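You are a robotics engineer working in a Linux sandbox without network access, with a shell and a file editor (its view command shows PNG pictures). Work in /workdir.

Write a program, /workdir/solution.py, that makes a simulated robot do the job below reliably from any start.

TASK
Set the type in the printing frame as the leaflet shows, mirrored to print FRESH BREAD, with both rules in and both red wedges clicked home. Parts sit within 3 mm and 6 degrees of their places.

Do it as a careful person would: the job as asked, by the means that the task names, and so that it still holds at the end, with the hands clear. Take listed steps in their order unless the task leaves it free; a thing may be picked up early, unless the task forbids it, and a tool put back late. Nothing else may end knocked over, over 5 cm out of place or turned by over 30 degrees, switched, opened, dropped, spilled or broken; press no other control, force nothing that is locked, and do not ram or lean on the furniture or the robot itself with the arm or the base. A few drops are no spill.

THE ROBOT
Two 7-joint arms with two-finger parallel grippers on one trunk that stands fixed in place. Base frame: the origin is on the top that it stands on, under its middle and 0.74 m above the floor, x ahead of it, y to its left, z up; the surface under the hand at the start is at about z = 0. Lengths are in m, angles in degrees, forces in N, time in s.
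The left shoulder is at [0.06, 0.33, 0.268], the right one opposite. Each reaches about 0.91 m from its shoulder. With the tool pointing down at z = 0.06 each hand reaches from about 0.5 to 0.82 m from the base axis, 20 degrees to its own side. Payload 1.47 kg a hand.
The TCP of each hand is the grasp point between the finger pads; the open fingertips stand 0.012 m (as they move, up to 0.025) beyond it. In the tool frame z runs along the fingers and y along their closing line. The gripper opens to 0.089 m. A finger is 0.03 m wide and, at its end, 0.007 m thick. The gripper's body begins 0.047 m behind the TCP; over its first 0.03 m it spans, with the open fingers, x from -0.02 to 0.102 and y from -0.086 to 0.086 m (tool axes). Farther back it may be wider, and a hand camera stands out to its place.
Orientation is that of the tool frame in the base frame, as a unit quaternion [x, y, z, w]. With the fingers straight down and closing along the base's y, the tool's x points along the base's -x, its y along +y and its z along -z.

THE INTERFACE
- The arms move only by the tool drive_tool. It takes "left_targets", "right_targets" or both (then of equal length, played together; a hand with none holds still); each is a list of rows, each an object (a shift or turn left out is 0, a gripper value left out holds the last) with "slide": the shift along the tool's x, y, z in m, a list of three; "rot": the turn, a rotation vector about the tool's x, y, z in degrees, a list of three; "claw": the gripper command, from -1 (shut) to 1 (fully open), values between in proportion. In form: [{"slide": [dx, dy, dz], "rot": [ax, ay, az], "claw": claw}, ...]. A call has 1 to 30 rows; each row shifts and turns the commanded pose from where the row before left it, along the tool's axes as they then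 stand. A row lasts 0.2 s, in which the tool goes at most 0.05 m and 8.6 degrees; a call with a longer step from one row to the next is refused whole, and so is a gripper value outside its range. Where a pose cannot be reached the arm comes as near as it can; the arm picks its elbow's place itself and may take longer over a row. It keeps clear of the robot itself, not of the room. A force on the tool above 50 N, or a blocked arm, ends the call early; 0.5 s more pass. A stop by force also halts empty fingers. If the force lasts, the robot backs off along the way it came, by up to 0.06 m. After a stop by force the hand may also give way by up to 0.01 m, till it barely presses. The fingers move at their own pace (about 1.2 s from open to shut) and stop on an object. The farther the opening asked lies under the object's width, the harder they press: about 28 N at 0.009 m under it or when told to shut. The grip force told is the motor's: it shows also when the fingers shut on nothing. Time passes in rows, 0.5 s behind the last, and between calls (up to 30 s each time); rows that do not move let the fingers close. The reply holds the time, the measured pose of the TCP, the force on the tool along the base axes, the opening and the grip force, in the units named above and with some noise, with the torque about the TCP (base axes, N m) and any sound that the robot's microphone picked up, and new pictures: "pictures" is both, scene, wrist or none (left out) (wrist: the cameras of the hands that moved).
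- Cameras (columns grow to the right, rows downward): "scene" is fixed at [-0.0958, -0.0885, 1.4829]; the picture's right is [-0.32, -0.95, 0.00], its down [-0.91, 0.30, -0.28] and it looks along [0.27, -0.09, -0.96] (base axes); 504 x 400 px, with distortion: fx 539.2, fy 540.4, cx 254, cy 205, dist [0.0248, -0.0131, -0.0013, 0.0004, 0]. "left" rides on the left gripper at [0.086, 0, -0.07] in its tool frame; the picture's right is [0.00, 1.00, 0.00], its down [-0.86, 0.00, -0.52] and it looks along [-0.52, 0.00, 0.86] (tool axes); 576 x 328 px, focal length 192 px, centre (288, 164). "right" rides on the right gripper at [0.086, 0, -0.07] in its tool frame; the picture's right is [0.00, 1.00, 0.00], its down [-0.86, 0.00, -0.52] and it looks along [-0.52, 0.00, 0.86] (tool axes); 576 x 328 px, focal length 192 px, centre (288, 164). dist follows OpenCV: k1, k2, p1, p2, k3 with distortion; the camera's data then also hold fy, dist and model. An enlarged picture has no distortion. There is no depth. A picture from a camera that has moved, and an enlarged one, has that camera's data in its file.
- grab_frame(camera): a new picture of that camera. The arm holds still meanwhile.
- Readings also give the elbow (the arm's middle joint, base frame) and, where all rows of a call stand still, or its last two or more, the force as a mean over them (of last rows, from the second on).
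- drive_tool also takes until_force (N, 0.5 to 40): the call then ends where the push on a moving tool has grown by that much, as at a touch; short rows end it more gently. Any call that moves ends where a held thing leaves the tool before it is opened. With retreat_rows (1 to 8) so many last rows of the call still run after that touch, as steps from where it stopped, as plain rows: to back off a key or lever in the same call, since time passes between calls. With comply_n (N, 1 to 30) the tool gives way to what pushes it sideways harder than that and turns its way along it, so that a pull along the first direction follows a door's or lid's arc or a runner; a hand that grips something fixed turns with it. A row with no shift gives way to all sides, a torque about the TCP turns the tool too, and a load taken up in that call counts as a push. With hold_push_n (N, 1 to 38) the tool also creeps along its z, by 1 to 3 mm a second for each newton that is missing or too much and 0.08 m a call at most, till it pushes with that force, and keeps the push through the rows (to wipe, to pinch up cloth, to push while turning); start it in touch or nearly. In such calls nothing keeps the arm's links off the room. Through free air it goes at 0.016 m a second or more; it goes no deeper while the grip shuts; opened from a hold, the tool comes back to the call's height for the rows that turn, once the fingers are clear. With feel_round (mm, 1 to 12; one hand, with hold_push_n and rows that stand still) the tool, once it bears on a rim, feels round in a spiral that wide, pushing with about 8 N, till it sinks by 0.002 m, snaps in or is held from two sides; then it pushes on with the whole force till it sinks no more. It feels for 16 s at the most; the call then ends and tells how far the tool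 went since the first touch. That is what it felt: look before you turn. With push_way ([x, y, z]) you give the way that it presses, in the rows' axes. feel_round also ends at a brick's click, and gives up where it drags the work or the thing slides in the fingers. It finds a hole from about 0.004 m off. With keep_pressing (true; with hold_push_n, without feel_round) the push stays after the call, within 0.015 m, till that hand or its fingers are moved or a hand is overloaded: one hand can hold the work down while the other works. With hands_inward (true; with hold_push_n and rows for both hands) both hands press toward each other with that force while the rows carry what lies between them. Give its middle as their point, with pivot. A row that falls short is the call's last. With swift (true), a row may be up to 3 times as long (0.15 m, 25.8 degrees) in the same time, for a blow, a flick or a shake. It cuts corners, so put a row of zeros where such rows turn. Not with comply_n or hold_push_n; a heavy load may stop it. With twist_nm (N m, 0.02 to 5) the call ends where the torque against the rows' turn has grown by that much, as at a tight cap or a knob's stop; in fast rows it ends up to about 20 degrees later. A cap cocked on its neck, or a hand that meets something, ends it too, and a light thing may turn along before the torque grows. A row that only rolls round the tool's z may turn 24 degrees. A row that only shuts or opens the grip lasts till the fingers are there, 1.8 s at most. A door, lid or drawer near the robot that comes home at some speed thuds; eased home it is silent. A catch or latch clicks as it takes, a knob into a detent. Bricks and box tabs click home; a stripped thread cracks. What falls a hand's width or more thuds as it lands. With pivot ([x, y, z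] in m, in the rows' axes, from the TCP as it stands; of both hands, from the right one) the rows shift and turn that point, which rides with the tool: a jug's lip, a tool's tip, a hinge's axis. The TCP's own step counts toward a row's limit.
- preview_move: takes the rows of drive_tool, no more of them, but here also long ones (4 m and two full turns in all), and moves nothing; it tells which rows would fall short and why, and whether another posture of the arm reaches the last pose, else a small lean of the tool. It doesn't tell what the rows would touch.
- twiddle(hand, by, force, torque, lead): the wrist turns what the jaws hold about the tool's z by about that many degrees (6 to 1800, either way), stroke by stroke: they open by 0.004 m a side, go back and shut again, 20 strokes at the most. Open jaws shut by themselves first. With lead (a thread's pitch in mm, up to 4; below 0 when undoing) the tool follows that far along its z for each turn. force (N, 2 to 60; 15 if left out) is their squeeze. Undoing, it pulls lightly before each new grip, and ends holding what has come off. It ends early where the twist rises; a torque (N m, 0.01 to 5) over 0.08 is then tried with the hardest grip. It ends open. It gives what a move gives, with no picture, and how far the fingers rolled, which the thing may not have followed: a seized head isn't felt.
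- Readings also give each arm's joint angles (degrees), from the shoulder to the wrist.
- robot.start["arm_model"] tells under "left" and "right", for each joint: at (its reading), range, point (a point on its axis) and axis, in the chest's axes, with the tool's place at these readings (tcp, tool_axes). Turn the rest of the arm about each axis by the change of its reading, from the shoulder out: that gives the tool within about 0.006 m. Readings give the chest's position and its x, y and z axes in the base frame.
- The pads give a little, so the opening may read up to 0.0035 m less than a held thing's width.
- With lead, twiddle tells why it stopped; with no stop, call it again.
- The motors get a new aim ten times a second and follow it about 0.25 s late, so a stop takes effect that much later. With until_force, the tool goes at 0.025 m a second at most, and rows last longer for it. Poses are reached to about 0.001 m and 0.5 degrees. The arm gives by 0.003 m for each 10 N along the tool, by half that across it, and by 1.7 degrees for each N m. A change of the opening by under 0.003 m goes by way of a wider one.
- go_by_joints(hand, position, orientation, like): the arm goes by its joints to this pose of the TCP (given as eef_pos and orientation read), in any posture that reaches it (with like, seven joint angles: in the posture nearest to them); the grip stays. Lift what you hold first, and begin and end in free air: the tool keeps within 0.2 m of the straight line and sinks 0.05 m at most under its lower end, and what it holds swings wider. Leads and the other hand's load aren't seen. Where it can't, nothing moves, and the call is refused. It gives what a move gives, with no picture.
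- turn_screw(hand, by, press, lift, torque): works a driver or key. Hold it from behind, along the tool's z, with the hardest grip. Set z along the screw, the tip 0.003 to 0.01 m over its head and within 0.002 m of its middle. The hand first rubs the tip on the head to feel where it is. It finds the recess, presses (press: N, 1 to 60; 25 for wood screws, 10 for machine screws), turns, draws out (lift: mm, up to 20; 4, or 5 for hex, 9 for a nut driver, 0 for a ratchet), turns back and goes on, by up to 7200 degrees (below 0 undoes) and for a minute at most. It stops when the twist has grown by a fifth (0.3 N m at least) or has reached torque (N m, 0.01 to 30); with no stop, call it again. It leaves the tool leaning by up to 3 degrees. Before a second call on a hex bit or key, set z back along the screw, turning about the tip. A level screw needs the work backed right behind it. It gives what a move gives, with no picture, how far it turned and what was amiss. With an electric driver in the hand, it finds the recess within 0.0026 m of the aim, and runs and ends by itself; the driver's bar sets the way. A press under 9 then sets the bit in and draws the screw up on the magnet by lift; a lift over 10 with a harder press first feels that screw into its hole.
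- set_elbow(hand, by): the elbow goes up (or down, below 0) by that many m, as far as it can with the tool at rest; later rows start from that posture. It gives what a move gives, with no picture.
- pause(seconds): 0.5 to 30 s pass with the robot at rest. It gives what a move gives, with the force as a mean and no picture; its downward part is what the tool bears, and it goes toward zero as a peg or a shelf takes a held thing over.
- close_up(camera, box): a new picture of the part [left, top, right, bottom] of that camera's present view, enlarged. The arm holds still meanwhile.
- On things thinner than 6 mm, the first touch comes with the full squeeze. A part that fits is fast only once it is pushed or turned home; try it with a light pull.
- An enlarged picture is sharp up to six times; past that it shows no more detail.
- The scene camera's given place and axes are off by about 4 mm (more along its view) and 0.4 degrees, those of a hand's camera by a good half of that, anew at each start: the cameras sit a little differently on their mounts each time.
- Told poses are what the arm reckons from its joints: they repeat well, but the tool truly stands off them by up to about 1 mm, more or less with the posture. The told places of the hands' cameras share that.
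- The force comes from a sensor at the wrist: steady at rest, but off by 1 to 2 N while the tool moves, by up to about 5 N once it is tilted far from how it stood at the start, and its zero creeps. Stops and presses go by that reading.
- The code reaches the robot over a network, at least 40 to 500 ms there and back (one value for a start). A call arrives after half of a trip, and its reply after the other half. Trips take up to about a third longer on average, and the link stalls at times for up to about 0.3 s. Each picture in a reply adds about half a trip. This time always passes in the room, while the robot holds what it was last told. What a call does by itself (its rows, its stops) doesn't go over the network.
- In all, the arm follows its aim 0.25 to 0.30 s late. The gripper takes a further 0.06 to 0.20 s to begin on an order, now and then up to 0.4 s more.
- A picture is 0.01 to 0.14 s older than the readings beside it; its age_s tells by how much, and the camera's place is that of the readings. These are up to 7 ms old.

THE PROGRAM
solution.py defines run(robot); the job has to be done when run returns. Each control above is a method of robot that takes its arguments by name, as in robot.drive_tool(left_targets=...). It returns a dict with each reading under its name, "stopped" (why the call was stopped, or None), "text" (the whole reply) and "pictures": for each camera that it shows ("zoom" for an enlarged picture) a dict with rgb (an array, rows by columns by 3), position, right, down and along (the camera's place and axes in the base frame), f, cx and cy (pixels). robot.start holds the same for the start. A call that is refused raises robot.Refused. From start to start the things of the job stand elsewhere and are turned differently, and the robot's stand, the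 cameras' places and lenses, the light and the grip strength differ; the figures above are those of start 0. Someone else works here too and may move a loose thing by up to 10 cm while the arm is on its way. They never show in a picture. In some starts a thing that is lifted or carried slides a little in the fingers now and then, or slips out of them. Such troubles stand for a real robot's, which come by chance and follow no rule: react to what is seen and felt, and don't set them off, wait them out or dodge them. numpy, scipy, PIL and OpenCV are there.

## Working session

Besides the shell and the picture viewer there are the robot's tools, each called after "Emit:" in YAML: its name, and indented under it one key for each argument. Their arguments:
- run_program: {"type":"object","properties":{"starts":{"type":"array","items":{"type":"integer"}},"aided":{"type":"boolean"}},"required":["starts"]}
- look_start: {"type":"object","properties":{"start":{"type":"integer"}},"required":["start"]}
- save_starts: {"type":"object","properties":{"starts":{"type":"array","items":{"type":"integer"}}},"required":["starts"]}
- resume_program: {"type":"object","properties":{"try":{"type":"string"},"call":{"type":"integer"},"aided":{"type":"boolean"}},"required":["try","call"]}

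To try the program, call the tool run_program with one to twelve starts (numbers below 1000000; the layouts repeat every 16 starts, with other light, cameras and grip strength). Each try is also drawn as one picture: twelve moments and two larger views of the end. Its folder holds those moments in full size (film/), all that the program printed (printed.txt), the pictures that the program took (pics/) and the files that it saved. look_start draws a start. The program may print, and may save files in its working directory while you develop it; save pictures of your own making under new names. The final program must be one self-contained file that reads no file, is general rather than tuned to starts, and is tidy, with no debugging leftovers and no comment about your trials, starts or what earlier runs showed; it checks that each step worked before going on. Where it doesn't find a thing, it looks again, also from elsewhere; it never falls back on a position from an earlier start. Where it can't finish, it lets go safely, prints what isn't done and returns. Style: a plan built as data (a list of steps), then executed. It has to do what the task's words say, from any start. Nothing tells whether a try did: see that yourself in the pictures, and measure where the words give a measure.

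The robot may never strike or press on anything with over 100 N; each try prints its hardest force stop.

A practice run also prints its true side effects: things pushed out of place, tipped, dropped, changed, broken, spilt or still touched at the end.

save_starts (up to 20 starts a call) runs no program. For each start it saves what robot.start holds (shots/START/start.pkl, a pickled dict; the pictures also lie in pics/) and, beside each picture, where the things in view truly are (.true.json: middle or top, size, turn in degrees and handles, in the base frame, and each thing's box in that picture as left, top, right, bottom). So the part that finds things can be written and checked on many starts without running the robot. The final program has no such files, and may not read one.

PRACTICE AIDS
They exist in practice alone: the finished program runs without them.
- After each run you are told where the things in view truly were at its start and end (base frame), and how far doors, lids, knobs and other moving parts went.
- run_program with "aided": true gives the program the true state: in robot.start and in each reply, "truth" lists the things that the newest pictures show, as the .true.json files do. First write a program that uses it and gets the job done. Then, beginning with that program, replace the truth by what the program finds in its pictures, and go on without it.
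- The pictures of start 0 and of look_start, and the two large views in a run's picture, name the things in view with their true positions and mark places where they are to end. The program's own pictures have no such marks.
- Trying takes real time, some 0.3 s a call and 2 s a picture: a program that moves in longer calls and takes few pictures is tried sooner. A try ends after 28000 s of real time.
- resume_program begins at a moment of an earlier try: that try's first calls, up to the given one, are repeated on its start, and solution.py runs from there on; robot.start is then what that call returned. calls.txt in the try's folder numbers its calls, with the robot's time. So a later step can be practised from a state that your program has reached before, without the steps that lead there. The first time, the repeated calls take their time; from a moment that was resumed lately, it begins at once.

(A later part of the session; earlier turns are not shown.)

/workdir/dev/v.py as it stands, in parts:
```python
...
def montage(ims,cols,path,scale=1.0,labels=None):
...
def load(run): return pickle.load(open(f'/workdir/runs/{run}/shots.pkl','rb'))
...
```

```bash
cd /workdir/dev; cat p3_vision.py
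```

```text
# ---------------------------------------------------------------- pictures


class View:
    """A picture with its camera, and the boxes that stand between the camera and the table."""

    def __init__(self, picture, mount=np.eye(4), screens=()):
        self.rgb = np.asarray(picture['rgb'], np.float32)
        self.told = np.eye(4)
        axes = np.column_stack([picture[name] for name in ('right', 'down', 'along')])
        self.told[:3, :3] = Rotation.from_matrix(axes).as_matrix()
        self.told[:3, 3] = picture['position']
        self.camera = self.told @ mount
        self.f = picture['f']
        self.centre = np.array([picture['cx'], picture['cy']]) - 0.5
        self.screens = list(screens)

    @property
    def eye(self):
        return self.camera[:3, 3]

    def project(self, points, camera=None):
        camera = self.camera if camera is None else camera
        local = (np.asarray(points, float) - camera[:3, 3]) @ camera[:3, :3]
        return self.centre + self.f * local[..., :2] / np.maximum(local[..., 2:], 1e-3)

    def sees(self, points, others=(), margin=0.001):
        points = np.atleast_2d(points)
        pixels = self.project(points)
        inside = ((pixels > 2) & (pixels < np.array(self.rgb.shape[1::-1]) - 3)).all(1)
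        return inside & ~hidden(self.eye, points, self.screens + list(others), margin)

    def pixel_size(self, point):
        return float(np.linalg.norm(point - self.eye)) / self.f

    def sample(self, image, pixels):
        pixels = pixels.astype(np.float32)
        return cv2.remap(image, pixels[..., 0], pixels[..., 1], cv2.INTER_LINEAR,
                         borderMode=cv2.BORDER_REPLICATE)

    def flatten(self, pose, half, step):
        """The colours on the xy plane of a pose (rows along its y), and the points they stand for."""
        xs, ys = (np.arange(-round(h / step), round(h / step) + 1) * step for h in half)
        points = carry(pose, np.stack(np.broadcast_arrays(xs[None], ys[:, None], 0.0), -1))
        blur = max(0.3, 0.4 * step / self.pixel_size(pose[:3, 3]))
        return self.sample(cv2.GaussianBlur(self.rgb, (0, 0), blur), self.project(points)), points


def warmth(rgb):
    return (rgb[..., 0] - rgb[..., 2]) / (rgb[..., 0] + rgb[..., 2] + 30)


def redness(rgb):
    red, green, blue = np.moveaxis(np.log(rgb + 10), -1, 0)
    return red - green - np.maximum(green - blue, 0)


def yellowness(rgb):
    red, green, blue = np.moveaxis(np.log(rgb + 10), -1, 0)
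    return green - blue - 2 * np.abs(red - green)


# ---------------------------------------------------------------- fitting outlines


@dataclass
class Edges:
    """Points on a model's edges. A mix of the colours falls across each, going `outward`."""
    points: np.ndarray
    ways: np.ndarray
    outward: np.ndarray
    mix: np.ndarray

    def __getitem__(self, keep):
        return Edges(self.points[keep], self.ways[keep], self.outward[keep], self.mix[keep])

    def __add__(self, other):
        return Edges(*(np.vstack([a, b]) for a, b in zip(vars(self).values(), vars(other).values())))


def edges_of(points, ways, outward, mix):
    return Edges(points, ways, outward, np.tile(np.array(mix, float), (len(points), 1)))


WOOD_MIX, RED_MIX, GREY_MIX, YELLOW_MIX = (1, 0, 0), (0.7, -1.4, 0.7), (0.33, 0.34, 0.33), (0.2, 0.2, -0.3)


@lru_cache(None)
def ink_loops(kind):
    if kind == 'rule':
        return [centred(*STRIPE)]
    return [np.array([pair.split(',') for pair in loop.split()], float) * 1e-4
            for loop in GLYPHS[kind].split('|')]


@lru_cache(None)
def ink_map(kind):
    image = np.zeros((240, 900), np.uint8)
    cv2.fillPoly(image, [np.round((loop / 2e-4 + [450, 120]) * 16).astype(np.int32)
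                         for loop in ink_loops(kind)], 1, shift=4)
    return image


def inked(kind, points):
    columns = np.clip(np.round(points[..., 0] / 2e-4 + 450).astype(int), 0, 899)
    rows = np.clip(np.round(points[..., 1] / 2e-4 + 120).astype(int), 0, 239)
    return ink_map(kind)[rows, columns] > 0


def at_height(eye, points, z):
    """Where the rays from the eye through the points cross the height z."""
    return eye + (points - eye) * ((z - eye[2]) / (points[..., 2:] - eye[2]))


def shows_wood(kind, eye, points):
    """Whether the rays through these points end on the bare top of the body."""
    width, depth, height = SIZES[kind]
    result = (np.abs(at_height(eye, points, height)[..., :2]) < [width / 2, depth / 2]).all(-1)
    for z in np.linspace(height, height + RELIEF, 3):
        result &= ~inked(kind, at_height(eye, points, z))
    return result


@lru_cache(None)
def type_outlines(kind):
    width, depth, height = SIZES[kind]
    spacing = 0.003 if kind == 'rule' else 0.0018
    return (along_loops(ink_loops(kind), height, spacing),
            along_loops([centred(width - BEVEL, depth - BEVEL)], height, spacing))


def type_edges(kind, eye):
    """The border of the bare wood on top of a letter or rule, as seen from the eye."""
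    (points, ways, normals), rim = type_outlines(kind)
    turned_away = ((eye - points) * normals).sum(1) < 0
    raised = points + np.outer(turned_away, [0, 0, RELIEF])
    edges = edges_of(raised, ways, -normals, WOOD_MIX) + edges_of(*rim, WOOD_MIX)
    return edges[shows_wood(kind, eye, edges.points - 0.0004 * edges.outward)
                 & shows_wood(kind, eye, edges.points - 0.0010 * edges.outward)]


def wedge_corners():
    width, depth, height = SIZES['wedge']
    section = [(WEDGE_FOOT[0], 0), (width, WEDGE_FOOT[1]), (width, height)]
    return np.array([[sx * w / 2, sy * depth / 2, z] for w, z in section for sx in (-1, 1) for sy in (-1, 1)])


def wedge_edges(_, eye):
    """The wedge's silhouette, and the rim of its top where a darker side shows beyond it."""
    width, depth, height = SIZES['wedge']
    tips = wedge_corners()
    middle = tips.mean(0)
    ahead = unit(middle - eye)
    across = unit(np.cross(ahead, [0.3, 0.5, 0.1]))
    flat = (tips - eye) @ np.array([across, np.cross(ahead, across)]).T / ((tips - eye) @ ahead)[:, None]
    hull = tips[cv2.convexHull(flat.astype(np.float32), returnPoints=False)[:, 0]]
    points, ways = [], []
    for a, b in zip(hull, np.roll(hull, -1, 0)):
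        count = int(np.linalg.norm(np.cross(b - a, ahead)) / 0.002)
        points += [a + (b - a) * (i + 1) / (count + 1) for i in range(count)]
        ways += [unit(b - a)] * count
    points, ways = np.array(points), np.array(ways)
    outward = unit(np.cross(ways, points - eye))
    outward *= np.sign(((points - middle) * outward).sum(1))[:, None]
    rim = edges_of(*along_loops([centred(width - BEVEL, depth - BEVEL)], height, 0.002), WOOD_MIX)
    facing = (unit(eye - rim.points) * rim.outward).sum(1) > 0.15
    return edges_of(points, ways, outward, RED_MIX) + rim[facing]


@lru_cache(None)
def frame_outlines():
    width, depth, top = FRAME_SIZE
    grown = np.array([-BEVEL, BEVEL, -BEVEL, BEVEL])
    pockets = [rectangle(*(grown + pocket))[::-1] for pocket in POCKETS.values()]
    return (edges_of(*along_loops(pockets, top, 0.004), GREY_MIX)
            + edges_of(*along_loops([rectangle(*FRAME_MARK)], top, 0.004), YELLOW_MIX),
            edges_of(*along_loops([centred(width, depth)], top, 0.004), GREY_MIX))


def frame_edges(_, eye):
    """The rims of the pockets, the yellow mark, and the outer rim where the table shows beyond it."""
    inner, outer = frame_outlines()
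    outer = outer[((eye - outer.points) * outer.outward).sum(1) < 0]
    return inner + Edges(outer.points, outer.ways, -outer.outward, outer.mix)


def visible_edges(view, kind, pose, others=()):
    model = {'wedge': wedge_edges, 'frame': frame_edges}.get(kind, type_edges)
    edges = model(kind, carry(inverse(pose), view.eye))
    return edges[view.sees(carry(pose, edges.points), others, 0.002 if kind == 'frame' else -0.0005)]


def trace(view, edges, pose, reach):
    """Looks across each edge for its step: the pixels found, their normals and the steps' heights."""
    pixels = view.project(carry(pose, edges.points))
    ways = unit(view.project(carry(pose, edges.points + 1e-4 * edges.ways)) - pixels)
    beyond = view.project(carry(pose, edges.points + 1e-4 * edges.outward)) - pixels
    normals = ways[:, ::-1] * [1, -1]
    normals *= np.sign((normals * beyond).sum(1) + 1e-12)[:, None]
    size = view.pixel_size(pose[:3, 3])
    span = max(2.0, reach / size)
    across = np.arange(-np.ceil(span) - 2, np.ceil(span) + 2.1, 0.5)
    lengthwise = np.linspace(-1, 1, 5) * max(1.0, 0.0006 / size)
    grid = (pixels[:, None, None] + across[:, None, None] * normals[:, None, None]
            + lengthwise[:, None] * ways[:, None, None])
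    colours = view.sample(view.rgb, grid.reshape(len(pixels), -1, 2)).reshape(*grid.shape[:3], 3).mean(2)
    profiles = cv2.GaussianBlur((colours * edges.mix[:, None]).sum(2), (7, 1), 1.0)
    falls, across = profiles[:, :-4] - profiles[:, 4:], across[2:-2]
    peaks = (falls[:, 1:-1] >= falls[:, :-2]) & (falls[:, 1:-1] >= falls[:, 2:])
    best = 1 + (peaks * falls[:, 1:-1] * np.exp(-0.5 * (across[1:-1] / span) ** 2)).argmax(1)
    low, top, high = (falls[np.arange(len(best)), best + i] for i in (-1, 0, 1))
    fine = np.clip(0.5 * (high - low) / np.maximum(2 * top - low - high, 1e-6), -1, 1)
    return pixels + (across[best] + 0.5 * fine)[:, None] * normals, normals, top


def fit(view, kind, guess, freedom, reaches=(0.003, 0.002, 0.001, 0.0007), others=(), start=None):
    """Moves a model from its guess until its edges lie on the picture's.

    freedom tells how far the guess may be off: three shifts and three turns along its own axes.
    Returns the pose, and the share of the edges that the picture bears out.
    """
    spread = np.r_[freedom[:3], np.radians(freedom[3:]), 0.0001]
    state = np.r_[np.zeros(6) if start is None else offset_of(inverse(guess) @ start), 0.0]
    support = 0.0
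    for reach in reaches:
        pose = guess @ nudge(state)
        edges = visible_edges(view, kind, pose, others)
        if len(edges.points) < 15:
            return pose, 0.0
        found, normals, heights = trace(view, edges, pose, reach)
        size = view.pixel_size(pose[:3, 3])
        trust = np.clip(heights / 8, 0, 1)

        def misses(s):
            pixels = view.project(carry(guess @ nudge(s), edges.points))
            return ((pixels - found) * normals).sum(1) * size + s[6]

        for _ in range(4):
            miss = misses(state)
            slopes = np.column_stack([(misses(state + d) - miss) / 1e-6 for d in np.eye(7) * 1e-6])
            weights = trust / (1 + (miss / max(0.3 * reach, 0.4 * size)) ** 2) / max(0.0003, size) ** 2
            normal = slopes.T @ (slopes * weights[:, None]) + np.diag(spread ** -2)
            state = state - np.linalg.solve(normal, slopes.T @ (weights * miss) + state / spread ** 2)
        support = float(np.mean((np.abs(misses(state)) < max(0.0005, 0.8 * size)) & (heights > 3)))
    return guess @ nudge(state), support


def likeness(view, kind, pose):
    """How well the colours on top of a letter or rule agree with its ink, from -1 to 1."""
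    width, depth, height = SIZES[kind]
    rgb, points = view.flatten(pose @ pose_of((0, 0, height)), (width / 2 - 0.001, depth / 2 - 0.001), 0.0005)
    seen = view.sees(points.reshape(-1, 3), margin=-0.0005)
    wood = shows_wood(kind, carry(inverse(pose), view.eye), carry(inverse(pose), points))
    wood = cv2.GaussianBlur(wood.astype(np.float32), (0, 0), 1.0).ravel()[seen]
    if seen.mean() < 0.6 or wood.std() < 0.05:
        return 0.0
    return float(np.nan_to_num(np.corrcoef(wood, (rgb[..., 0] - 0.7 * rgb[..., 2]).ravel()[seen])[0, 1]))


# ---------------------------------------------------------------- finding things

RESTING = (0.01, 0.01, 0.004, 4, 4, 10)


@lru_cache(None)
def templates(step):
    """Small top views of every letter and of a stretch of rule, all the way round."""
    side = int(0.05 / step) | 1
    ticks = (np.arange(4 * side) - (4 * side - 1) / 2) * step / 4
    plane = np.stack(np.broadcast_arrays(ticks[None], ticks[:, None], 0.0), -1)
    names, masks, shades = [], [], []
    for kind in [*GLYPHS, 'rule']:
        half = np.minimum(np.array(SIZES[kind][:2]) / 2, 0.024)
        for yaw in np.arange(0, 180, step * 2500) if kind == 'rule' else np.arange(0, 360, step * 5000):
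            points = carry(pose_of(yaw=-yaw), plane)
            mask, wood = (cv2.resize(layer.astype(np.float32), (side, side), interpolation=cv2.INTER_AREA)
                          for layer in ((np.abs(points[..., :2]) < half).all(-1), ~inked(kind, points)))
            shade = wood - np.average(wood, weights=mask)
            names.append((kind, yaw))
            masks.append(mask.ravel() / mask.sum())
            shades.append((mask * shade).ravel() / np.sqrt(mask.sum() * (mask * shade ** 2).sum()))
    return side, names, np.array(masks).T, np.array(shades).T


def correlate(rgb, wanted, step):
    """How well each template fits at each wanted pixel of a top view."""
    side, _, masks, shades = templates(step)
    padded = np.pad(warmth(rgb), side // 2, mode='edge')
    patches = np.lib.stride_tricks.sliding_window_view(padded, (side, side))[wanted].reshape(-1, side * side)
    return patches @ shades / np.sqrt(np.maximum(patches ** 2 @ masks - (patches @ masks) ** 2, 0) + 0.03 ** 2)


def match_type(view, spot, reach=0.015):
    """The likeliest letters or rule near a spot, as (score, kind, pose), best first."""
    step = 0.0015
    rgb, points = view.flatten(pose_of((*spot[:2], 0.0235)), (reach + 0.026,) * 2, step)
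    wanted = np.linalg.norm(points[..., :2] - spot[:2], axis=-1) < reach
    scores = correlate(rgb, wanted, step)
    best = {}
    for index in np.argsort(-scores.max(0))[:60]:
        kind, yaw = templates(step)[1][index]
        x, y, _ = points[wanted][scores[:, index].argmax()]
        best.setdefault(kind, (float(scores[:, index].max()), kind, pose_of((x, y, 0.002), yaw)))
    return list(best.values())


def read_letter(view, matches):
    """Fits the best matches both ways up; returns the best (likeness, kind, pose, support)."""
    readings = []
    for score, kind, guess in matches[:3]:
        if kind != 'rule' and score > max(0.4, matches[0][0] - 0.15):
            for flip in (0, 180) if kind in 'SH' else (0,):
                pose, support = fit(view, kind, guess @ pose_of(yaw=flip), RESTING)
                readings.append((likeness(view, kind, pose), kind, pose, support))
    return max(readings, key=lambda reading: reading[0], default=(0.0, None, None, 0.0))


def blobs(mask, points, least, step):
    """The level rectangles round the patches of a mask, as (middle, length, width, yaw), largest first."""
    count, labels, stats, _ = cv2.connectedComponentsWithStats(mask.astype(np.uint8))
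    result = []
    for label in 1 + np.argsort(-stats[1:, cv2.CC_STAT_AREA]):
        if stats[label, cv2.CC_STAT_AREA] * step ** 2 >= least:
            middle, (a, b), yaw = cv2.minAreaRect(points[labels == label][:, :2].astype(np.float32) * 1000)
            result.append((np.array(middle) / 1000, max(a, b) / 1000, min(a, b) / 1000, yaw + 90 * (b > a)))
    return result


def top_view(view, middle, half, step, z):
    """The picture laid flat at a height: colours, their places, and which of them are in sight."""
    rgb, points = view.flatten(pose_of((middle[0], middle[1], z)), half, step)
    return rgb, points, view.sees(points.reshape(-1, 3), margin=0.002).reshape(points.shape[:2])


def spots_in(view, middle, half):
    """Places that look like a wedge ('wedge') or like a letter or rule ('type'), the clearest first."""
    step = 0.0025
    rgb, points, seen = top_view(view, middle, np.add(half, 0.03), step, 0.0235)
    warm = warmth(rgb)
    busy = cv2.blur(np.abs(warm - cv2.blur(warm, (5, 5))), (7, 7)) > 0.01
    wanted = busy & (cv2.erode(seen.astype(np.uint8), np.ones((11, 11), np.uint8), borderValue=0) > 0)
    scores = np.zeros(wanted.shape, np.float32)
    scores[wanted] = correlate(rgb, wanted, step).max(1, initial=0)
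    peaks = (scores >= cv2.dilate(scores, np.ones((15, 15), np.uint8))) & (scores > 0.55)
    return ([('wedge', blob[0]) for blob in blobs((redness(rgb) > 0.36) & seen, points, 4e-4, step)]
            + [('type', point[:2]) for point in points[peaks][np.argsort(-scores[peaks])]])


def read_wedge(view, spot):
    """The wedge near a spot, as (pose, support), or None."""
    step = 0.0007
    rgb, points, seen = top_view(view, spot, (0.06, 0.06), step, 0.015)
    patches = [blob for blob in blobs((redness(rgb) > 0.36) & seen, points, 4e-4, step)
               if distance(blob[0], spot) < 0.025 and blob[1] < 0.075]
    if not patches:
        return None
    middle, _, _, yaw = patches[0]
    fits = [fit(view, 'wedge', pose_of((*middle, 0.002), yaw + turn), (0.01, 0.01, 0.003, 2, 2, 30),
                (0.008, 0.005, 0.003, 0.002, 0.001)) for turn in range(0, 180, 30)]
    return max(fits, key=lambda result: result[1])


def read_rule(view, stretch):
    """Follows a stretch of rule to both its ends; returns (likeness, pose, support)."""
    length, width, height = SIZES['rule']
    step = 0.001
    rgb, points = view.flatten(stretch @ pose_of((0, 0, height + 0.002)), (length + 0.01, 0.025), step)
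    seen = view.sees(points.reshape(-1, 3)).reshape(points.shape[:2])
    shade = rgb[..., 0] - 0.7 * rgb[..., 2]
    best = (-np.inf, stretch)
    for yaw in np.arange(-5, 5.1, 1.0):
        turn = cv2.getRotationMatrix2D((shade.shape[1] // 2, shade.shape[0] // 2), yaw, 1)
        image, known = (cv2.warpAffine(a, turn, shade.shape[::-1]) for a in (shade, seen.astype(np.float32)))
        sides = np.roll(image, 4, 0), np.roll(image, -4, 0)
        stripe = np.clip(np.maximum(*sides) * 0.3 + np.minimum(*sides) * 0.7 - image, -10, 25) * known
        sums = cv2.blur(stripe, (int(STRIPE[0] / step), 1), borderType=cv2.BORDER_CONSTANT)
        row, column = np.unravel_index(sums[18:-18].argmax(), sums[18:-18].shape)
        if sums[row + 18, column] > best[0]:
            shift = (np.array([column, row + 18]) - np.array(shade.shape[::-1]) // 2) * step
            best = (sums[row + 18, column], stretch @ pose_of(yaw=yaw) @ pose_of((*shift, 0)))
    pose, support = fit(view, 'rule', best[1], (0.01, 0.01, 0.004, 2, 3, 5))
    return likeness(view, 'rule', pose), pose, support


def marks_in(view):
    """Yellow patches of about the size of the frame's mark."""
    step = 0.001
    rgb, points, seen = top_view(view, view.eye, (0.4, 0.4), step, FRAME_SIZE[2])
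    return [(middle, yaw) for middle, length, width, yaw in blobs((yellowness(rgb) > 0.4) & seen, points, 1.2e-4, step)
            if 0.03 < length < 0.052 and width < 0.018]


def read_frame(view, middle, yaw):
    """The frame that a yellow mark belongs to, as (pose, support)."""
    behind = pose_of((0, -np.mean(FRAME_MARK[2:]), 0))
    fits = [fit(view, 'frame', pose_of((*middle, 0), yaw + turn) @ behind, (0.01, 0.01, 0.003, 0.3, 0.3, 5),
                (0.006, 0.005, 0.003, 0.002, 0.001)) for turn in (-3, 3, 177, 183)]
    return max(fits, key=lambda result: result[1])


def read_leaflet(view, frame):
    """The middle of the leaflet's foot, where pale paper meets the table behind the frame."""
    step, best = 0.002, (-np.inf, None)
    for yaw in np.arange(-12, 12.1, 1.5):
        area = frame @ pose_of((0, 0.26, 0), yaw)
        rgb, points = view.flatten(area, (0.36, 0.12), step)
        seen = view.sees(points.reshape(-1, 3)).reshape(points.shape[:2])
        pale = np.log(rgb[..., 0] + 10) - 2 * np.maximum(warmth(rgb) - 0.2, 0)
        rise = np.clip(pale[4:] - pale[:-4], -0.25, 0.25) - 0.1
        sums = cv2.blur(rise * (seen[4:] & seen[:-4]), (int(LEAFLET[0] / step), 3), borderType=cv2.BORDER_CONSTANT)
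        row, column = np.unravel_index(sums.argmax(), sums.shape)
        if sums[row, column] > best[0]:
            best = (float(sums[row, column]), pose_of((*points[row + 2, column, :2], 0), yaw_of(area)))
    return best
```

```bash
cd /workdir/dev; cat base.py e4.py v.py; head -c 1500 p1_glyphs.py; cat mkglyph.py
```

```text
import numpy as np, cv2, pickle
from scipy.spatial.transform import Rotation as Rot

def down(yaw, pitch=0.0):
    return (Rot.from_euler('z', yaw, degrees=True) * Rot.from_quat([0, 1, 0, 0]) * Rot.from_euler('y', pitch, degrees=True)).as_matrix()

class Rig:
    def __init__(s, robot):
        s.r = robot; s.last = robot.start; s.n=0; s.shots={}
    def call(s, name, **kw):
        r = getattr(s.r, name)(**kw)
        if 'left_eef_pos' in r: s.last = r
        if r.get('stopped'): print('STOP', name, r['stopped'])
        return r
    def pose(s, h):
        return np.array(s.last[h + '_eef_pos']), Rot.from_quat(s.last[h + '_orientation']).as_matrix()
    def rows(s, p0, R0, p1, R1, step=0.045, turn=8.0, claw=None):
        rv = Rot.from_matrix(R0.T @ R1).as_rotvec()
        n = int(max(1, np.ceil(np.linalg.norm(p1 - p0) / step), np.ceil(np.degrees(np.linalg.norm(rv)) / turn)))
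        out = []
        for i in range(n):
            R = R0 @ Rot.from_rotvec(rv * i / n).as_matrix()
            row = {'slide': (R.T @ (p1 - p0) / n).tolist(), 'rot': np.degrees(rv / n).tolist()}
            if claw is not None: row['claw'] = claw
            out.append(row)
        return out
    def move(s, h, p, R=None, step=0.045, claw=None, **kw):
        p0, R0 = s.pose(h)
        rows = s.rows(p0, R0, np.array(p, float), R0 if R is None else R, step, claw=claw)
        for i in range(0, len(rows), 30):
            r = s.call('drive_tool', **{h + '_targets': rows[i:i + 30]}, **kw)
            if r['stopped']: break
        return r
    def go(s, h, p, R, like=None):
        kw = {} if like is None else {'like': list(like)}
        return s.call('go_by_joints', hand=h, position=list(map(float, p)), orientation=Rot.from_matrix(R).as_quat().tolist(), **kw)
    def grip(s, h, claw):
        return s.call('drive_tool', **{h + '_targets': [{'claw': claw}]})
    def cam(s, h):
        p, R = s.pose(h)
        return p + R @ [0.086, 0, -0.07], R @ [0, 1, 0], R @ [-0.856, 0, -0.517], R @ [-0.517, 0, 0.856]
    def zoom(s, h, pts, name=None):
        c, r, d, a = s.cam(h)
        q = np.array(pts) - c
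        u = 288 + 191.5 * (q @ r) / (q @ a); v = 164 + 191.5 * (q @ d) / (q @ a)
        box = [int(max(0, u.min())), int(max(0, v.min())), int(min(576, u.max() + 1)), int(min(328, v.max() + 1))]
        rep = s.call('close_up', camera=h, box=box)
        pic = rep['pictures']['zoom']
        s.keep(name, pic, h); return pic
    def frame(s, h, name=None):
        pic = s.call('grab_frame', camera=h)['pictures'][h]
        s.keep(name, pic, h); return pic
    def keep(s, name, pic, h):
        if name:
            s.shots[name] = dict(pic, tool=s.pose(h) if h != 'scene' else None)
    def save(s):
        pickle.dump(s.shots, open('shots.pkl', 'wb'))
def cube(c, r, z=(0, 0.03)):
    return [[c[0] + i * r, c[1] + j * r, k] for i in (-1, 1) for j in (-1, 1) for k in z]
def wrap(a): return (a+180)%360-180
SH={'left':np.array([0.06,0.33]),'right':np.array([0.06,-0.33])}
SG={'left':1,'right':-1}
def polar(g,h):
    p,R=g.pose(h)
    d=p[:2]-SH[h]; az=np.degrees(np.arctan2(d[1],d[0]))
    yaw=np.degrees(np.arctan2(-R[0,1],R[1,1]))
    q7=SG[h]*g.last[h+'_joint angles'][6]
    return az,np.hypot(*d),q7+wrap(yaw-az-180-q7)
def swing(g,h,az,r,z,rel,pitch=0,pitch0=0):
    p0,R0=g.pose(h); a0,r0,rel0=polar(g,h)
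    rows=[]; n=8
    if abs(p0[2]-z)>0.005:
        p=np.r_[p0[:2],z]; rows+=g.rows(p0,R0,p,R0); p0=p
    for k in range(1,n+1):
        t=k/n; a=a0+(az-a0)*t; rr=r0+(r-r0)*t
        p=np.r_[SH[h]+rr*np.array([np.cos(np.radians(a)),np.sin(np.radians(a))]),z]
        R=down(a+180+rel0+(rel-rel0)*t,pitch0+(pitch-pitch0)*t)
        rows+=g.rows(p0,R0,p,R); p0,R0=p,R
    for i in range(0,len(rows),30):
        rep=g.call('drive_tool',**{h+'_targets':rows[i:i+30]})
    e=np.linalg.norm(g.pose(h)[0]-p)
    if e>0.004: print('short',h,az,e)
    return rep
def run(robot):
    g = Rig(robot)
    things={}; done=set()
    def note(r):
        for t in r.get('truth') or []: things[(t['name'],tuple(t['centre']))]=t
    note(robot.start)
    def view(h,az,r,name,p0=15):
        swing(g,h,SG[h]*az,r,0.32,0,15,p0)
        rep=g.call('grab_frame',camera=h); note(rep); pic=rep['pictures'][h]; g.keep(name,pic,h)
        for k,t in list(things.items()):
            if k in done or not any(w in t['name'] for w in('block','wedge','rule')): continue
            c=np.array(t['centre']); q=c-pic['position']
            u=288+191.5*(q@pic['right'])/(q@pic['along']); v=164+191.5*(q@pic['down'])/(q@pic['along'])
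            if 20<v<290 and abs(u-288)<200 and np.hypot(*q[:2])<0.36 and (v<165 or abs(u-288)<55):
                done.add(k); g.zoom(h,cube(c,0.1 if 'rule' in t['name'] else 0.04),'z|%s|%s'%k)
    order=sorted(SH,key=lambda h:-abs(g.pose(h)[0][1]))
    for h in order: view(h,50,0.36,'s_%s_out'%h,0)
    for h in SH:
        view(h,0,0.38,'s_%s_mid'%h)
        view(h,-50,0.38,'s_%s_in'%h)
        swing(g,h,SG[h]*40,0.36,0.32,0,15,15)
    g.shots['truth']=list(things.values())
    g.save()
import cv2,numpy as np,pickle
def montage(ims,cols,path,scale=1.0,labels=None):
    h=max(i.shape[0] for i in ims); w=max(i.shape[1] for i in ims)
    rows=(len(ims)+cols-1)//cols
    g=np.zeros((rows*h,cols*w,3),np.uint8)
    for k,i in enumerate(ims):
        if i.ndim==2: i=np.dstack([i]*3)
        i=np.ascontiguousarray(i.astype(np.uint8))
        if labels: cv2.putText(i,str(labels[k]),(2,12),0,0.45,(255,255,0),1)
        g[k//cols*h:k//cols*h+i.shape[0],k%cols*w:k%cols*w+i.shape[1]]=i
    if scale!=1: g=cv2.resize(g,None,fx=scale,fy=scale,interpolation=cv2.INTER_AREA if scale<1 else cv2.INTER_CUBIC)
    cv2.imwrite(path,g[:,:,::-1])
def load(run): return pickle.load(open(f'/workdir/runs/{run}/shots.pkl','rb'))
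def proj(pic,P):
    q=np.asarray(P,float)-pic['position']
    z=q@pic['along']
    return np.stack([pic['cx']+pic['f']*(q@pic['right'])/z, pic['cy']+pic['f']*(q@pic['down'])/z],-1)
def ortho(pic,c,half,res,z,yaw=0,off=0.5):
    n=int(round(2*half[0]/res)); m=int(round(2*half[1]/res))
    a=half[0]-(np.arange(n)+.5)*res; b=half[1]-(np.arange(m)+.5)*res
    A,B=np.meshgrid(a,b,indexing='ij')
    cs,sn=np.cos(np.radians(yaw)),np.sin(np.radians(yaw))
    P=np.stack([c[0]+A*cs-B*sn,c[1]+A*sn+B*cs,np.full_like(A,z)],-1)
    uv=(proj(pic,P)-off).astype(np.float32)
    return cv2.remap(pic['rgb'],uv[...,0],uv[...,1],cv2.INTER_CUBIC)

# Mirrored letter faces as seen from above, in 0.1 mm. Each loop has the ink on its left.
GLYPHS = {
    'F': '-111,150 -111,101 48,101 48,9 -106,9 -106,-40 48,-40 48,-150 111,-150 111,150',
    'R': '-138,-150 -68,-150 2,-36 76,-36 76,-150 138,-150 138,150 -37,149 -69,141 -87,132 '
         '-101,121 -116,99 -122,81 -123,53 -119,31 -110,12 -96,-4 -78,-16 -57,-24 | -57,77 '
         '-46,90 -29,99 -5,101 76,101 76,13 -13,13 -39,19 -50,28 -58,43 -60,58',
    'E': '122,-150 122,150 -114,150 -114,101 60,101 60,26 -101,26 -101,-22 60,-22 60,-101 '
         '-122,-101 -122,-150',
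    'S': '-106,-125 -80,-141 -58,-149 -17,-154 25,-153 60,-146 80,-139 96,-128 115,-108 131,-72 '
         '70,-62 64,-78 50,-94 31,-103 4,-107 -19,-107 -44,-102 -60,-92 -68,-77 -67,-53 -50,-37 '
         '-27,-28 62,-5 85,7 103,23 114,49 116,80 112,98 105,114 86,133 49,149 25,153 -16,154 '
         '-52,150 -71,145 -87,137 -105,121 -114,106 -123,79 -62,71 -55,88 -43,100 -25,107 -2,110 '
         '23,108 41,101 52,90 55,74 51,57 34,44 -74,14 -95,4 -113,-11 -127,-38 -130,-74 '
         '-122,-103',
    'H': '-128,-150 -65,-150 -65,-21 65,-21 65,-150 128,-150 128,150 65,150 65,31 -65,31 -65,150 '
         '-128,150',
    'B': '-109,-122 -76,-141 -43,-149 133,-150 133,150 -30,149 -72,139 -100,120 -109,107 -114,92 '
         '-115,68 -112,51 -105,36 -94,23 -78,14 -58,8 -83,3 -103,-7 -118,-20 -128,-37 -133,-57 '
         '-131,-84 -125,-101 | -49,50 -52,66 -51,80 -45,90 -32,99 -8,103 70,103 70,29 -20,30 '
   import re,numpy as np,cv2,textwrap
G=dict(
E="M137 0 V1409 H1245 V1181 H432 V827 H1184 V599 H432 V228 H1286 V0 Z",
F="M432 1181 V745 H1153 V517 H432 V0 H137 V1409 H1176 V1181 Z",
H="M1046 0 V604 H432 V0 H137 V1409 H432 V848 H1046 V1409 H1341 V0 Z",
A="M1133 0 L1008 360 H471 L346 0 H51 L565 1409 H913 L1425 0 Z M739 1192 L537 582 H942 Z",
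K="M1112 0 L606 647 L432 514 V0 H137 V1409 H432 V770 L1067 1409 H1411 L809 813 L1460 0 Z",
B="M1386 402 Q1386 210 1242 105 Q1098 0 842 0 H137 V1409 H782 Q1040 1409 1172.5 1319.5 Q1305 1230 1305 1055 Q1305 935 1238.5 852.5 Q1172 770 1036 741 Q1207 721 1296.5 633.5 Q1386 546 1386 402 Z M1008 1015 Q1008 1110 947.5 1150 Q887 1190 768 1190 H432 V841 H770 Q895 841 951.5 884.5 Q1008 928 1008 1015 Z M1090 425 Q1090 623 806 623 H432 V219 H817 Q959 219 1024.5 270.5 Q1090 322 1090 425 Z",
D="M1393 715 Q1393 497 1307.5 334.5 Q1222 172 1065.5 86 Q909 0 707 0 H137 V1409 H647 Q1003 1409 1198 1229.5 Q1393 1050 1393 715 Z M1096 715 Q1096 942 978 1061.5 Q860 1181 641 1181 H432 V228 H682 Q872 228 984 359 Q1096 490 1096 715 Z",
R="M1105 0 L778 535 H432 V0 H137 V1409 H841 Q1093 1409 1230 1300.5 Q1367 1192 1367 989 Q1367 841 1283 733.5 Q1199 626 1056 592 L1437 0 Z M1070 977 Q1070 1180 810 1180 H432 V764 H818 Q942 764 1006 820 Q1070 876 1070 977 Z",
P="M1296 963 Q1296 827 1234 720 Q1172 613 1056.5 554.5 Q941 496 782 496 H432 V0 H137 V1409 H770 Q1023 1409 1159.5 1292.5 Q1296 1176 1296 963 Z M999 958 Q999 1180 737 1180 H432 V723 H745 Q867 723 933 783.5 Q999 844 999 958 Z",
O="M1507 711 Q1507 491 1420 324 Q1333 157 1171 68.5 Q1009 -20 793 -20 Q461 -20 272.5 175.5 Q84 371 84 711 Q84 1050 272 1240 Q460 1430 795 1430 Q1130 1430 1318.5 1238 Q1507 1046 1507 711 Z M1206 711 Q1206 939 1098 1068.5 Q990 1198 795 1198 Q597 1198 489 1069.5 Q381 941 381 711 Q381 479 491.5 345.5 Q602 212 793 212 Q991 212 1098.5 342 Q1206 472 1206 711 Z",
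S="M1286 406 Q1286 199 1132.5 89.5 Q979 -20 682 -20 Q411 -20 257 76 Q103 172 59 367 L344 414 Q373 302 457 251.5 Q541 201 690 201 Q999 201 999 389 Q999 449 963.5 488 Q928 527 863.5 553 Q799 579 616 616 Q458 653 396 675.5 Q334 698 284 728.5 Q234 759 199 802 Q164 845 144.5 903 Q125 961 125 1036 Q125 1227 268.5 1328.5 Q412 1430 686 1430 Q948 1430 1079.5 1348 Q1211 1266 1249 1077 L963 1038 Q941 1129 873.5 1175 Q806 1221 680 1221 Q412 1221 412 1053 Q412 998 440.5 963 Q469 928 525 903.5 Q581 879 752 842 Q955 799 1042.5 762.5 Q1130 726 1181 677.5 Q1232 629 1259 561.5 Q1286 494 1286 406 Z")
def parse(s):
    loops=[]
    for c,a in re.findall(r'([MLHVQZ])([^MLHVQZ]*)',s):
        a=list(map(float,a.split()))
        if c=='M': cur=[a]; loops.append(cur)
        elif c=='L': cur.append(a)
        elif c=='H': cur.append([a[0],cur[-1][1]])
        elif c=='V': cur.append([cur[-1][0],a[0]])
        elif c=='Q':
            p0=np.array(cur[-1])
            for t in np.arange(1,9)/8: cur.append(list((1-t)**2*p0+2*t*(1-t)*np.array(a[:2])+t*t*np.array(a[2:])))
    return [np.array(l) for l in loops]
import sys
CAP=float(sys.argv[1]) if len(sys.argv)>1 else 300
out=['GLYPHS = {']
for k in 'FRESHBADKOP':
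    L=parse(G[k]); a=np.vstack(L); c=(a.min(0)+a.max(0))/2
    txt=[]
    for i,l in enumerate(L):
        l=(l-c)*CAP/1409*[-1,1]
        l=cv2.approxPolyDP(l.astype(np.float32),2.0 if k not in 'KOP' else 3.0,True)[:,0]
        ar=cv2.contourArea(l,True)
        if (ar>0)!=(i==0): l=l[::-1]
        txt.append(' '.join('%d,%d'%tuple(np.round(p)) for p in l))
    lines=textwrap.wrap(' | '.join(txt),86)
    out.append("    '%s': "%k+'\n         '.join("'%s%s'"%(l,' ' if i<len(lines)-1 else '') for i,l in enumerate(lines))+',')
out.append('}')
open('p1_glyphs.py','w').write('\n# Mirrored letter faces as seen from above, in 0.1 mm. Each loop has the ink on its left.\n'+'\n'.join(out)+'\n')
```

View /workdir/start0/pics/000_scene.png

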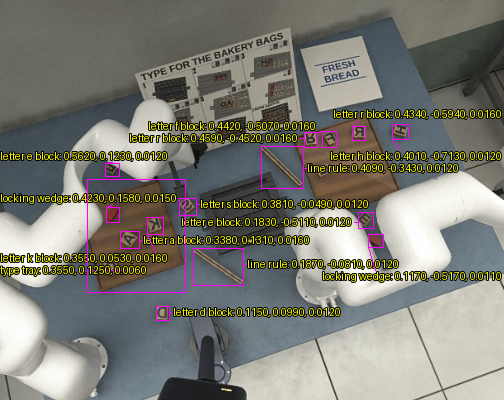

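```bash
cd /workdir; ls runs; ls runs/004_start3 runs/004_start3/pics | head -60; ls shots/0 shots/0/pics; python3 -c "
import json
d=json.load(open('shots/0/pics/000_scene.true.json'))
print(type(d)); 
for t in (d if isinstance(d,list) else d['things'])[:30]: print(t)
"; ls /tmp/*.png /workdir/*.png 2>/dev/null | head -50
```

```text
002_start1
003_start3
004_start3
005_start7
006_start7
007_start0
007_start1
007_start13
007_start15
007_start2
007_start4
007_start7
007_start9
runs/004_start3:
calls.txt
film
film.png
pics
printed.txt
shots.pkl
solution.py

runs/004_start3/pics:
000_left.json
000_left.png
000_right.json
000_right.png
000_scene.json
000_scene.png
004_right.json
004_right.png
005_zoom.json
005_zoom.png
006_zoom.json
006_zoom.png
007_zoom.json
007_zoom.png
008_zoom.json
008_zoom.png
009_zoom.json
009_zoom.png
010_zoom.json
010_zoom.png
011_zoom.json
011_zoom.png
012_zoom.json
012_zoom.png
013_zoom.json
013_zoom.png
016_right.json
016_right.png
017_zoom.json
017_zoom.png
018_zoom.json
018_zoom.png
019_zoom.json
019_zoom.png
020_zoom.json
020_zoom.png
021_zoom.json
021_zoom.png
023_right.json
023_right.png
024_zoom.json
024_zoom.png
025_zoom.json
025_zoom.png
026_zoom.json
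026_zoom.png
027_zoom.json
027_zoom.png
029_zoom.json
029_zoom.png
shots/0:
pics
start.pkl

shots/0/pics:
000_left.json
000_left.png
000_left.true.json
000_right.json
000_right.png
000_right.true.json
000_scene.json
000_scene.png
000_scene.true.json
<class 'dict'>
{'name': 'letter f block', 'centre': [0.442, -0.507, 0.016], 'size': [0.026, 0.036, 0.023], 'yaw': -84.0, 'tilt': 0, 'foot_top_z': [0.004, 0.027], 'box': [322, 131, 336, 147]}
{'name': 'letter r block', 'centre': [0.434, -0.594, 0.016], 'size': [0.032, 0.036, 0.023], 'yaw': -112.0, 'tilt': 0, 'foot_top_z': [0.004, 0.027], 'box': [352, 126, 365, 140]}
{'name': 'letter e block', 'centre': [0.183, -0.511, 0.012], 'size': [0.029, 0.036, 0.023], 'yaw': 30.0, 'tilt': 0, 'foot_top_z': [0.0, 0.023], 'box': [358, 212, 373, 228]}
{'name': 'letter s block', 'centre': [0.381, -0.049, 0.012], 'size': [0.03, 0.036, 0.023], 'yaw': -71.0, 'tilt': 0, 'foot_top_z': [0.0, 0.023], 'box': [179, 198, 196, 215]}
{'name': 'letter h block', 'centre': [0.401, -0.713, 0.012], 'size': [0.03, 0.036, 0.023], 'yaw': 143.0, 'tilt': 0, 'foot_top_z': [0.0, 0.023], 'box': [392, 124, 408, 139]}
{'name': 'letter b block', 'centre': [0.235, -0.379, 0.012], 'size': [0.031, 0.036, 0.023], 'yaw': 166.0, 'tilt': 0, 'foot_top_z': [0.0, 0.023]}
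{'name': 'letter r block', 'centre': [0.459, -0.452, 0.016], 'size': [0.032, 0.036, 0.023], 'yaw': 77.0, 'tilt': 0, 'foot_top_z': [0.004, 0.027], 'box': [304, 132, 317, 147]}
{'name': 'letter e block', 'centre': [0.562, 0.123, 0.012], 'size': [0.029, 0.036, 0.023], 'yaw': -136.0, 'tilt': 0, 'foot_top_z': [0.0, 0.023], 'box': [105, 163, 119, 176]}
{'name': 'letter a block', 'centre': [0.338, 0.131, 0.016], 'size': [0.033, 0.036, 0.023], 'yaw': -49.0, 'tilt': 0, 'foot_top_z': [0.004, 0.027], 'box': [120, 231, 139, 248]}
{'name': 'letter d block', 'centre': [0.115, 0.099, 0.012], 'size': [0.031, 0.036, 0.023], 'yaw': -110.0, 'tilt': 0, 'foot_top_z': [0.0, 0.023], 'box': [156, 306, 169, 320]}
{'name': 'line rule', 'centre': [0.187, -0.081, 0.012], 'size': [0.16, 0.012, 0.023], 'yaw': 37.0, 'tilt': 0, 'foot_top_z': [0.0, 0.023], 'box': [193, 248, 243, 285]}
{'name': 'line rule', 'centre': [0.409, -0.343, 0.012], 'size': [0.16, 0.012, 0.023], 'yaw': 25.0, 'tilt': 0, 'foot_top_z': [0.0, 0.023], 'box': [261, 146, 303, 188]}
{'name': 'locking wedge', 'centre': [0.117, -0.517, 0.011], 'size': [0.02, 0.036, 0.021], 'yaw': 129.0, 'tilt': 0, 'foot_top_z': [0.0, 0.021], 'box': [368, 234, 383, 247]}
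{'name': 'locking wedge', 'centre': [0.423, 0.158, 0.015], 'size': [0.02, 0.036, 0.021], 'yaw': 42.0, 'tilt': 0, 'foot_top_z': [0.004, 0.025], 'box': [106, 207, 119, 222]}
{'name': 'letter k block', 'centre': [0.355, 0.053, 0.016], 'size': [0.032, 0.036, 0.023], 'yaw': -88.0, 'tilt': 0, 'foot_top_z': [0.004, 0.027], 'box': [147, 217, 163, 234]}
{'name': 'type tray', 'centre': [0.355, 0.125, 0.006], 'size': [0.24, 0.26, 0.011], 'yaw': -90.0, 'tilt': 0, 'foot_top_z': [0.0, 0.011], 'box': [87, 179, 185, 292]}
/tmp/m0.png
/tmp/m1.png
/tmp/s0.png
```

```bash
cd /workdir/dev; python3 -c "
from v import *
s=load('004_start3')
for k,p in s.items(): print(k,p['rgb'].shape,round(p['f']),np.round(p['position'],3))
"; cat ../runs/004_start3/calls.txt | head -40; cat ../runs/004_start3/printed.txt | head
```

```text
leaf (328, 576, 3) 192 [0.301 0.2   0.301]
leaf0 (328, 576, 3) 1083 [0.301 0.2   0.301]
leaf1 (328, 576, 3) 1083 [0.301 0.2   0.301]
leaf2 (328, 576, 3) 1083 [0.301 0.2   0.301]
leaf3 (328, 576, 3) 1163 [0.301 0.2   0.301]
leaf4 (328, 576, 3) 1163 [0.301 0.2   0.301]
leaf5 (328, 576, 3) 1163 [0.301 0.2   0.301]
leaf6 (328, 576, 3) 1256 [0.301 0.2   0.301]
leaf7 (328, 576, 3) 1256 [0.301 0.2   0.301]
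leaf8 (328, 576, 3) 1256 [0.301 0.2   0.301]
f0 (328, 576, 3) 192 [0.306 0.199 0.248]
fz0 (328, 576, 3) 299 [0.306 0.199 0.248]
fq0_0 (328, 576, 3) 641 [0.306 0.199 0.248]
fq0_1 (328, 576, 3) 648 [0.306 0.199 0.248]
fq0_2 (328, 576, 3) 648 [0.306 0.199 0.248]
fq0_3 (328, 576, 3) 648 [0.306 0.199 0.248]
f1 (328, 576, 3) 192 [0.201 0.201 0.2  ]
fz1 (328, 576, 3) 282 [0.201 0.201 0.2  ]
fq1_0 (328, 576, 3) 511 [0.201 0.201 0.2  ]
fq1_1 (328, 576, 3) 511 [0.201 0.201 0.2  ]
fq1_2 (328, 576, 3) 816 [0.201 0.201 0.2  ]
fq1_3 (328, 576, 3) 827 [0.201 0.201 0.2  ]
f2 (328, 576, 3) 192 [0.305 0.08  0.2  ]
fz2 (328, 576, 3) 302 [0.305 0.08  0.2  ]
fq2_0 (328, 576, 3) 507 [0.305 0.08  0.2  ]
fq2_1 (328, 576, 3) 924 [0.305 0.08  0.2  ]
fq2_2 (328, 576, 3) 507 [0.305 0.08  0.2  ]
fq2_3 (328, 576, 3) 938 [0.305 0.08  0.2  ]
w0 (328, 576, 3) 192 [0.135 0.276 0.15 ]
wz0 (328, 576, 3) 698 [0.134 0.276 0.15 ]
w1 (328, 576, 3) 192 [0.113 0.158 0.151]
wz1 (328, 576, 3) 698 [0.113 0.158 0.151]
w2 (328, 576, 3) 192 [0.219 0.129 0.15 ]
wz2 (328, 576, 3) 714 [0.219 0.129 0.15 ]
1 2.6 s drive_tool
2 5.5 s drive_tool
3 5.7 s grab_frame
4 6.0 s close_up
5 6.3 s close_up
6 6.7 s close_up
7 7.0 s close_up
8 7.3 s close_up
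9 7.6 s close_up
10 7.9 s close_up
11 8.2 s close_up
12 8.5 s close_up
13 11.5 s drive_tool
14 11.7 s grab_frame
15 12.1 s close_up
16 12.4 s close_up
17 12.8 s close_up
18 13.1 s close_up
19 13.4 s close_up
20 15.1 s drive_tool
21 15.3 s grab_frame
22 15.7 s close_up
23 16.0 s close_up
24 16.3 s close_up
25 16.7 s close_up
26 17.0 s close_up
27 21.0 s drive_tool
28 21.2 s grab_frame
29 21.5 s close_up
30 21.8 s close_up
31 22.1 s close_up
32 22.4 s close_up
33 22.7 s close_up
34 27.5 s drive_tool
35 27.7 s grab_frame
36 28.0 s close_up
37 32.0 s drive_tool
38 32.4 s grab_frame
39 32.7 s close_up
40 35.9 s drive_tool
clock: 5.5
left_eef_pos: [0.3006, 0.5498, 0.3001]
left_orientation: [0.0, 1.0, 0.0, 0.001]
left_contact_force: [0.0, 0.2, 0.2]
left_torque: [-0.03, 0.0, -0.01]
left_grip_width: 0.0889
left_gripper_force: 0.1
left_joint angles: [50.0, -73.9, -48.2, 127.3, -49.7, 109.9, -169.1]
left_elbow: [-0.085, 0.563, 0.3831]
right_eef_pos: [0.408, 0.1997, 0.2741]
```

```bash
cd /workdir/dev; python3 -c "
from v import *
s=load('004_start3')
montage([s['leaf%d'%i]['rgb'] for i in range(9)],3,'/tmp/a.png',0.85)
montage([s[k]['rgb'] for k in ['fz0','fz1','fq1_0','fq1_2','fq2_1','wz1']],2,'/tmp/b.png',1.0)
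"
```

```text
(no output)
```

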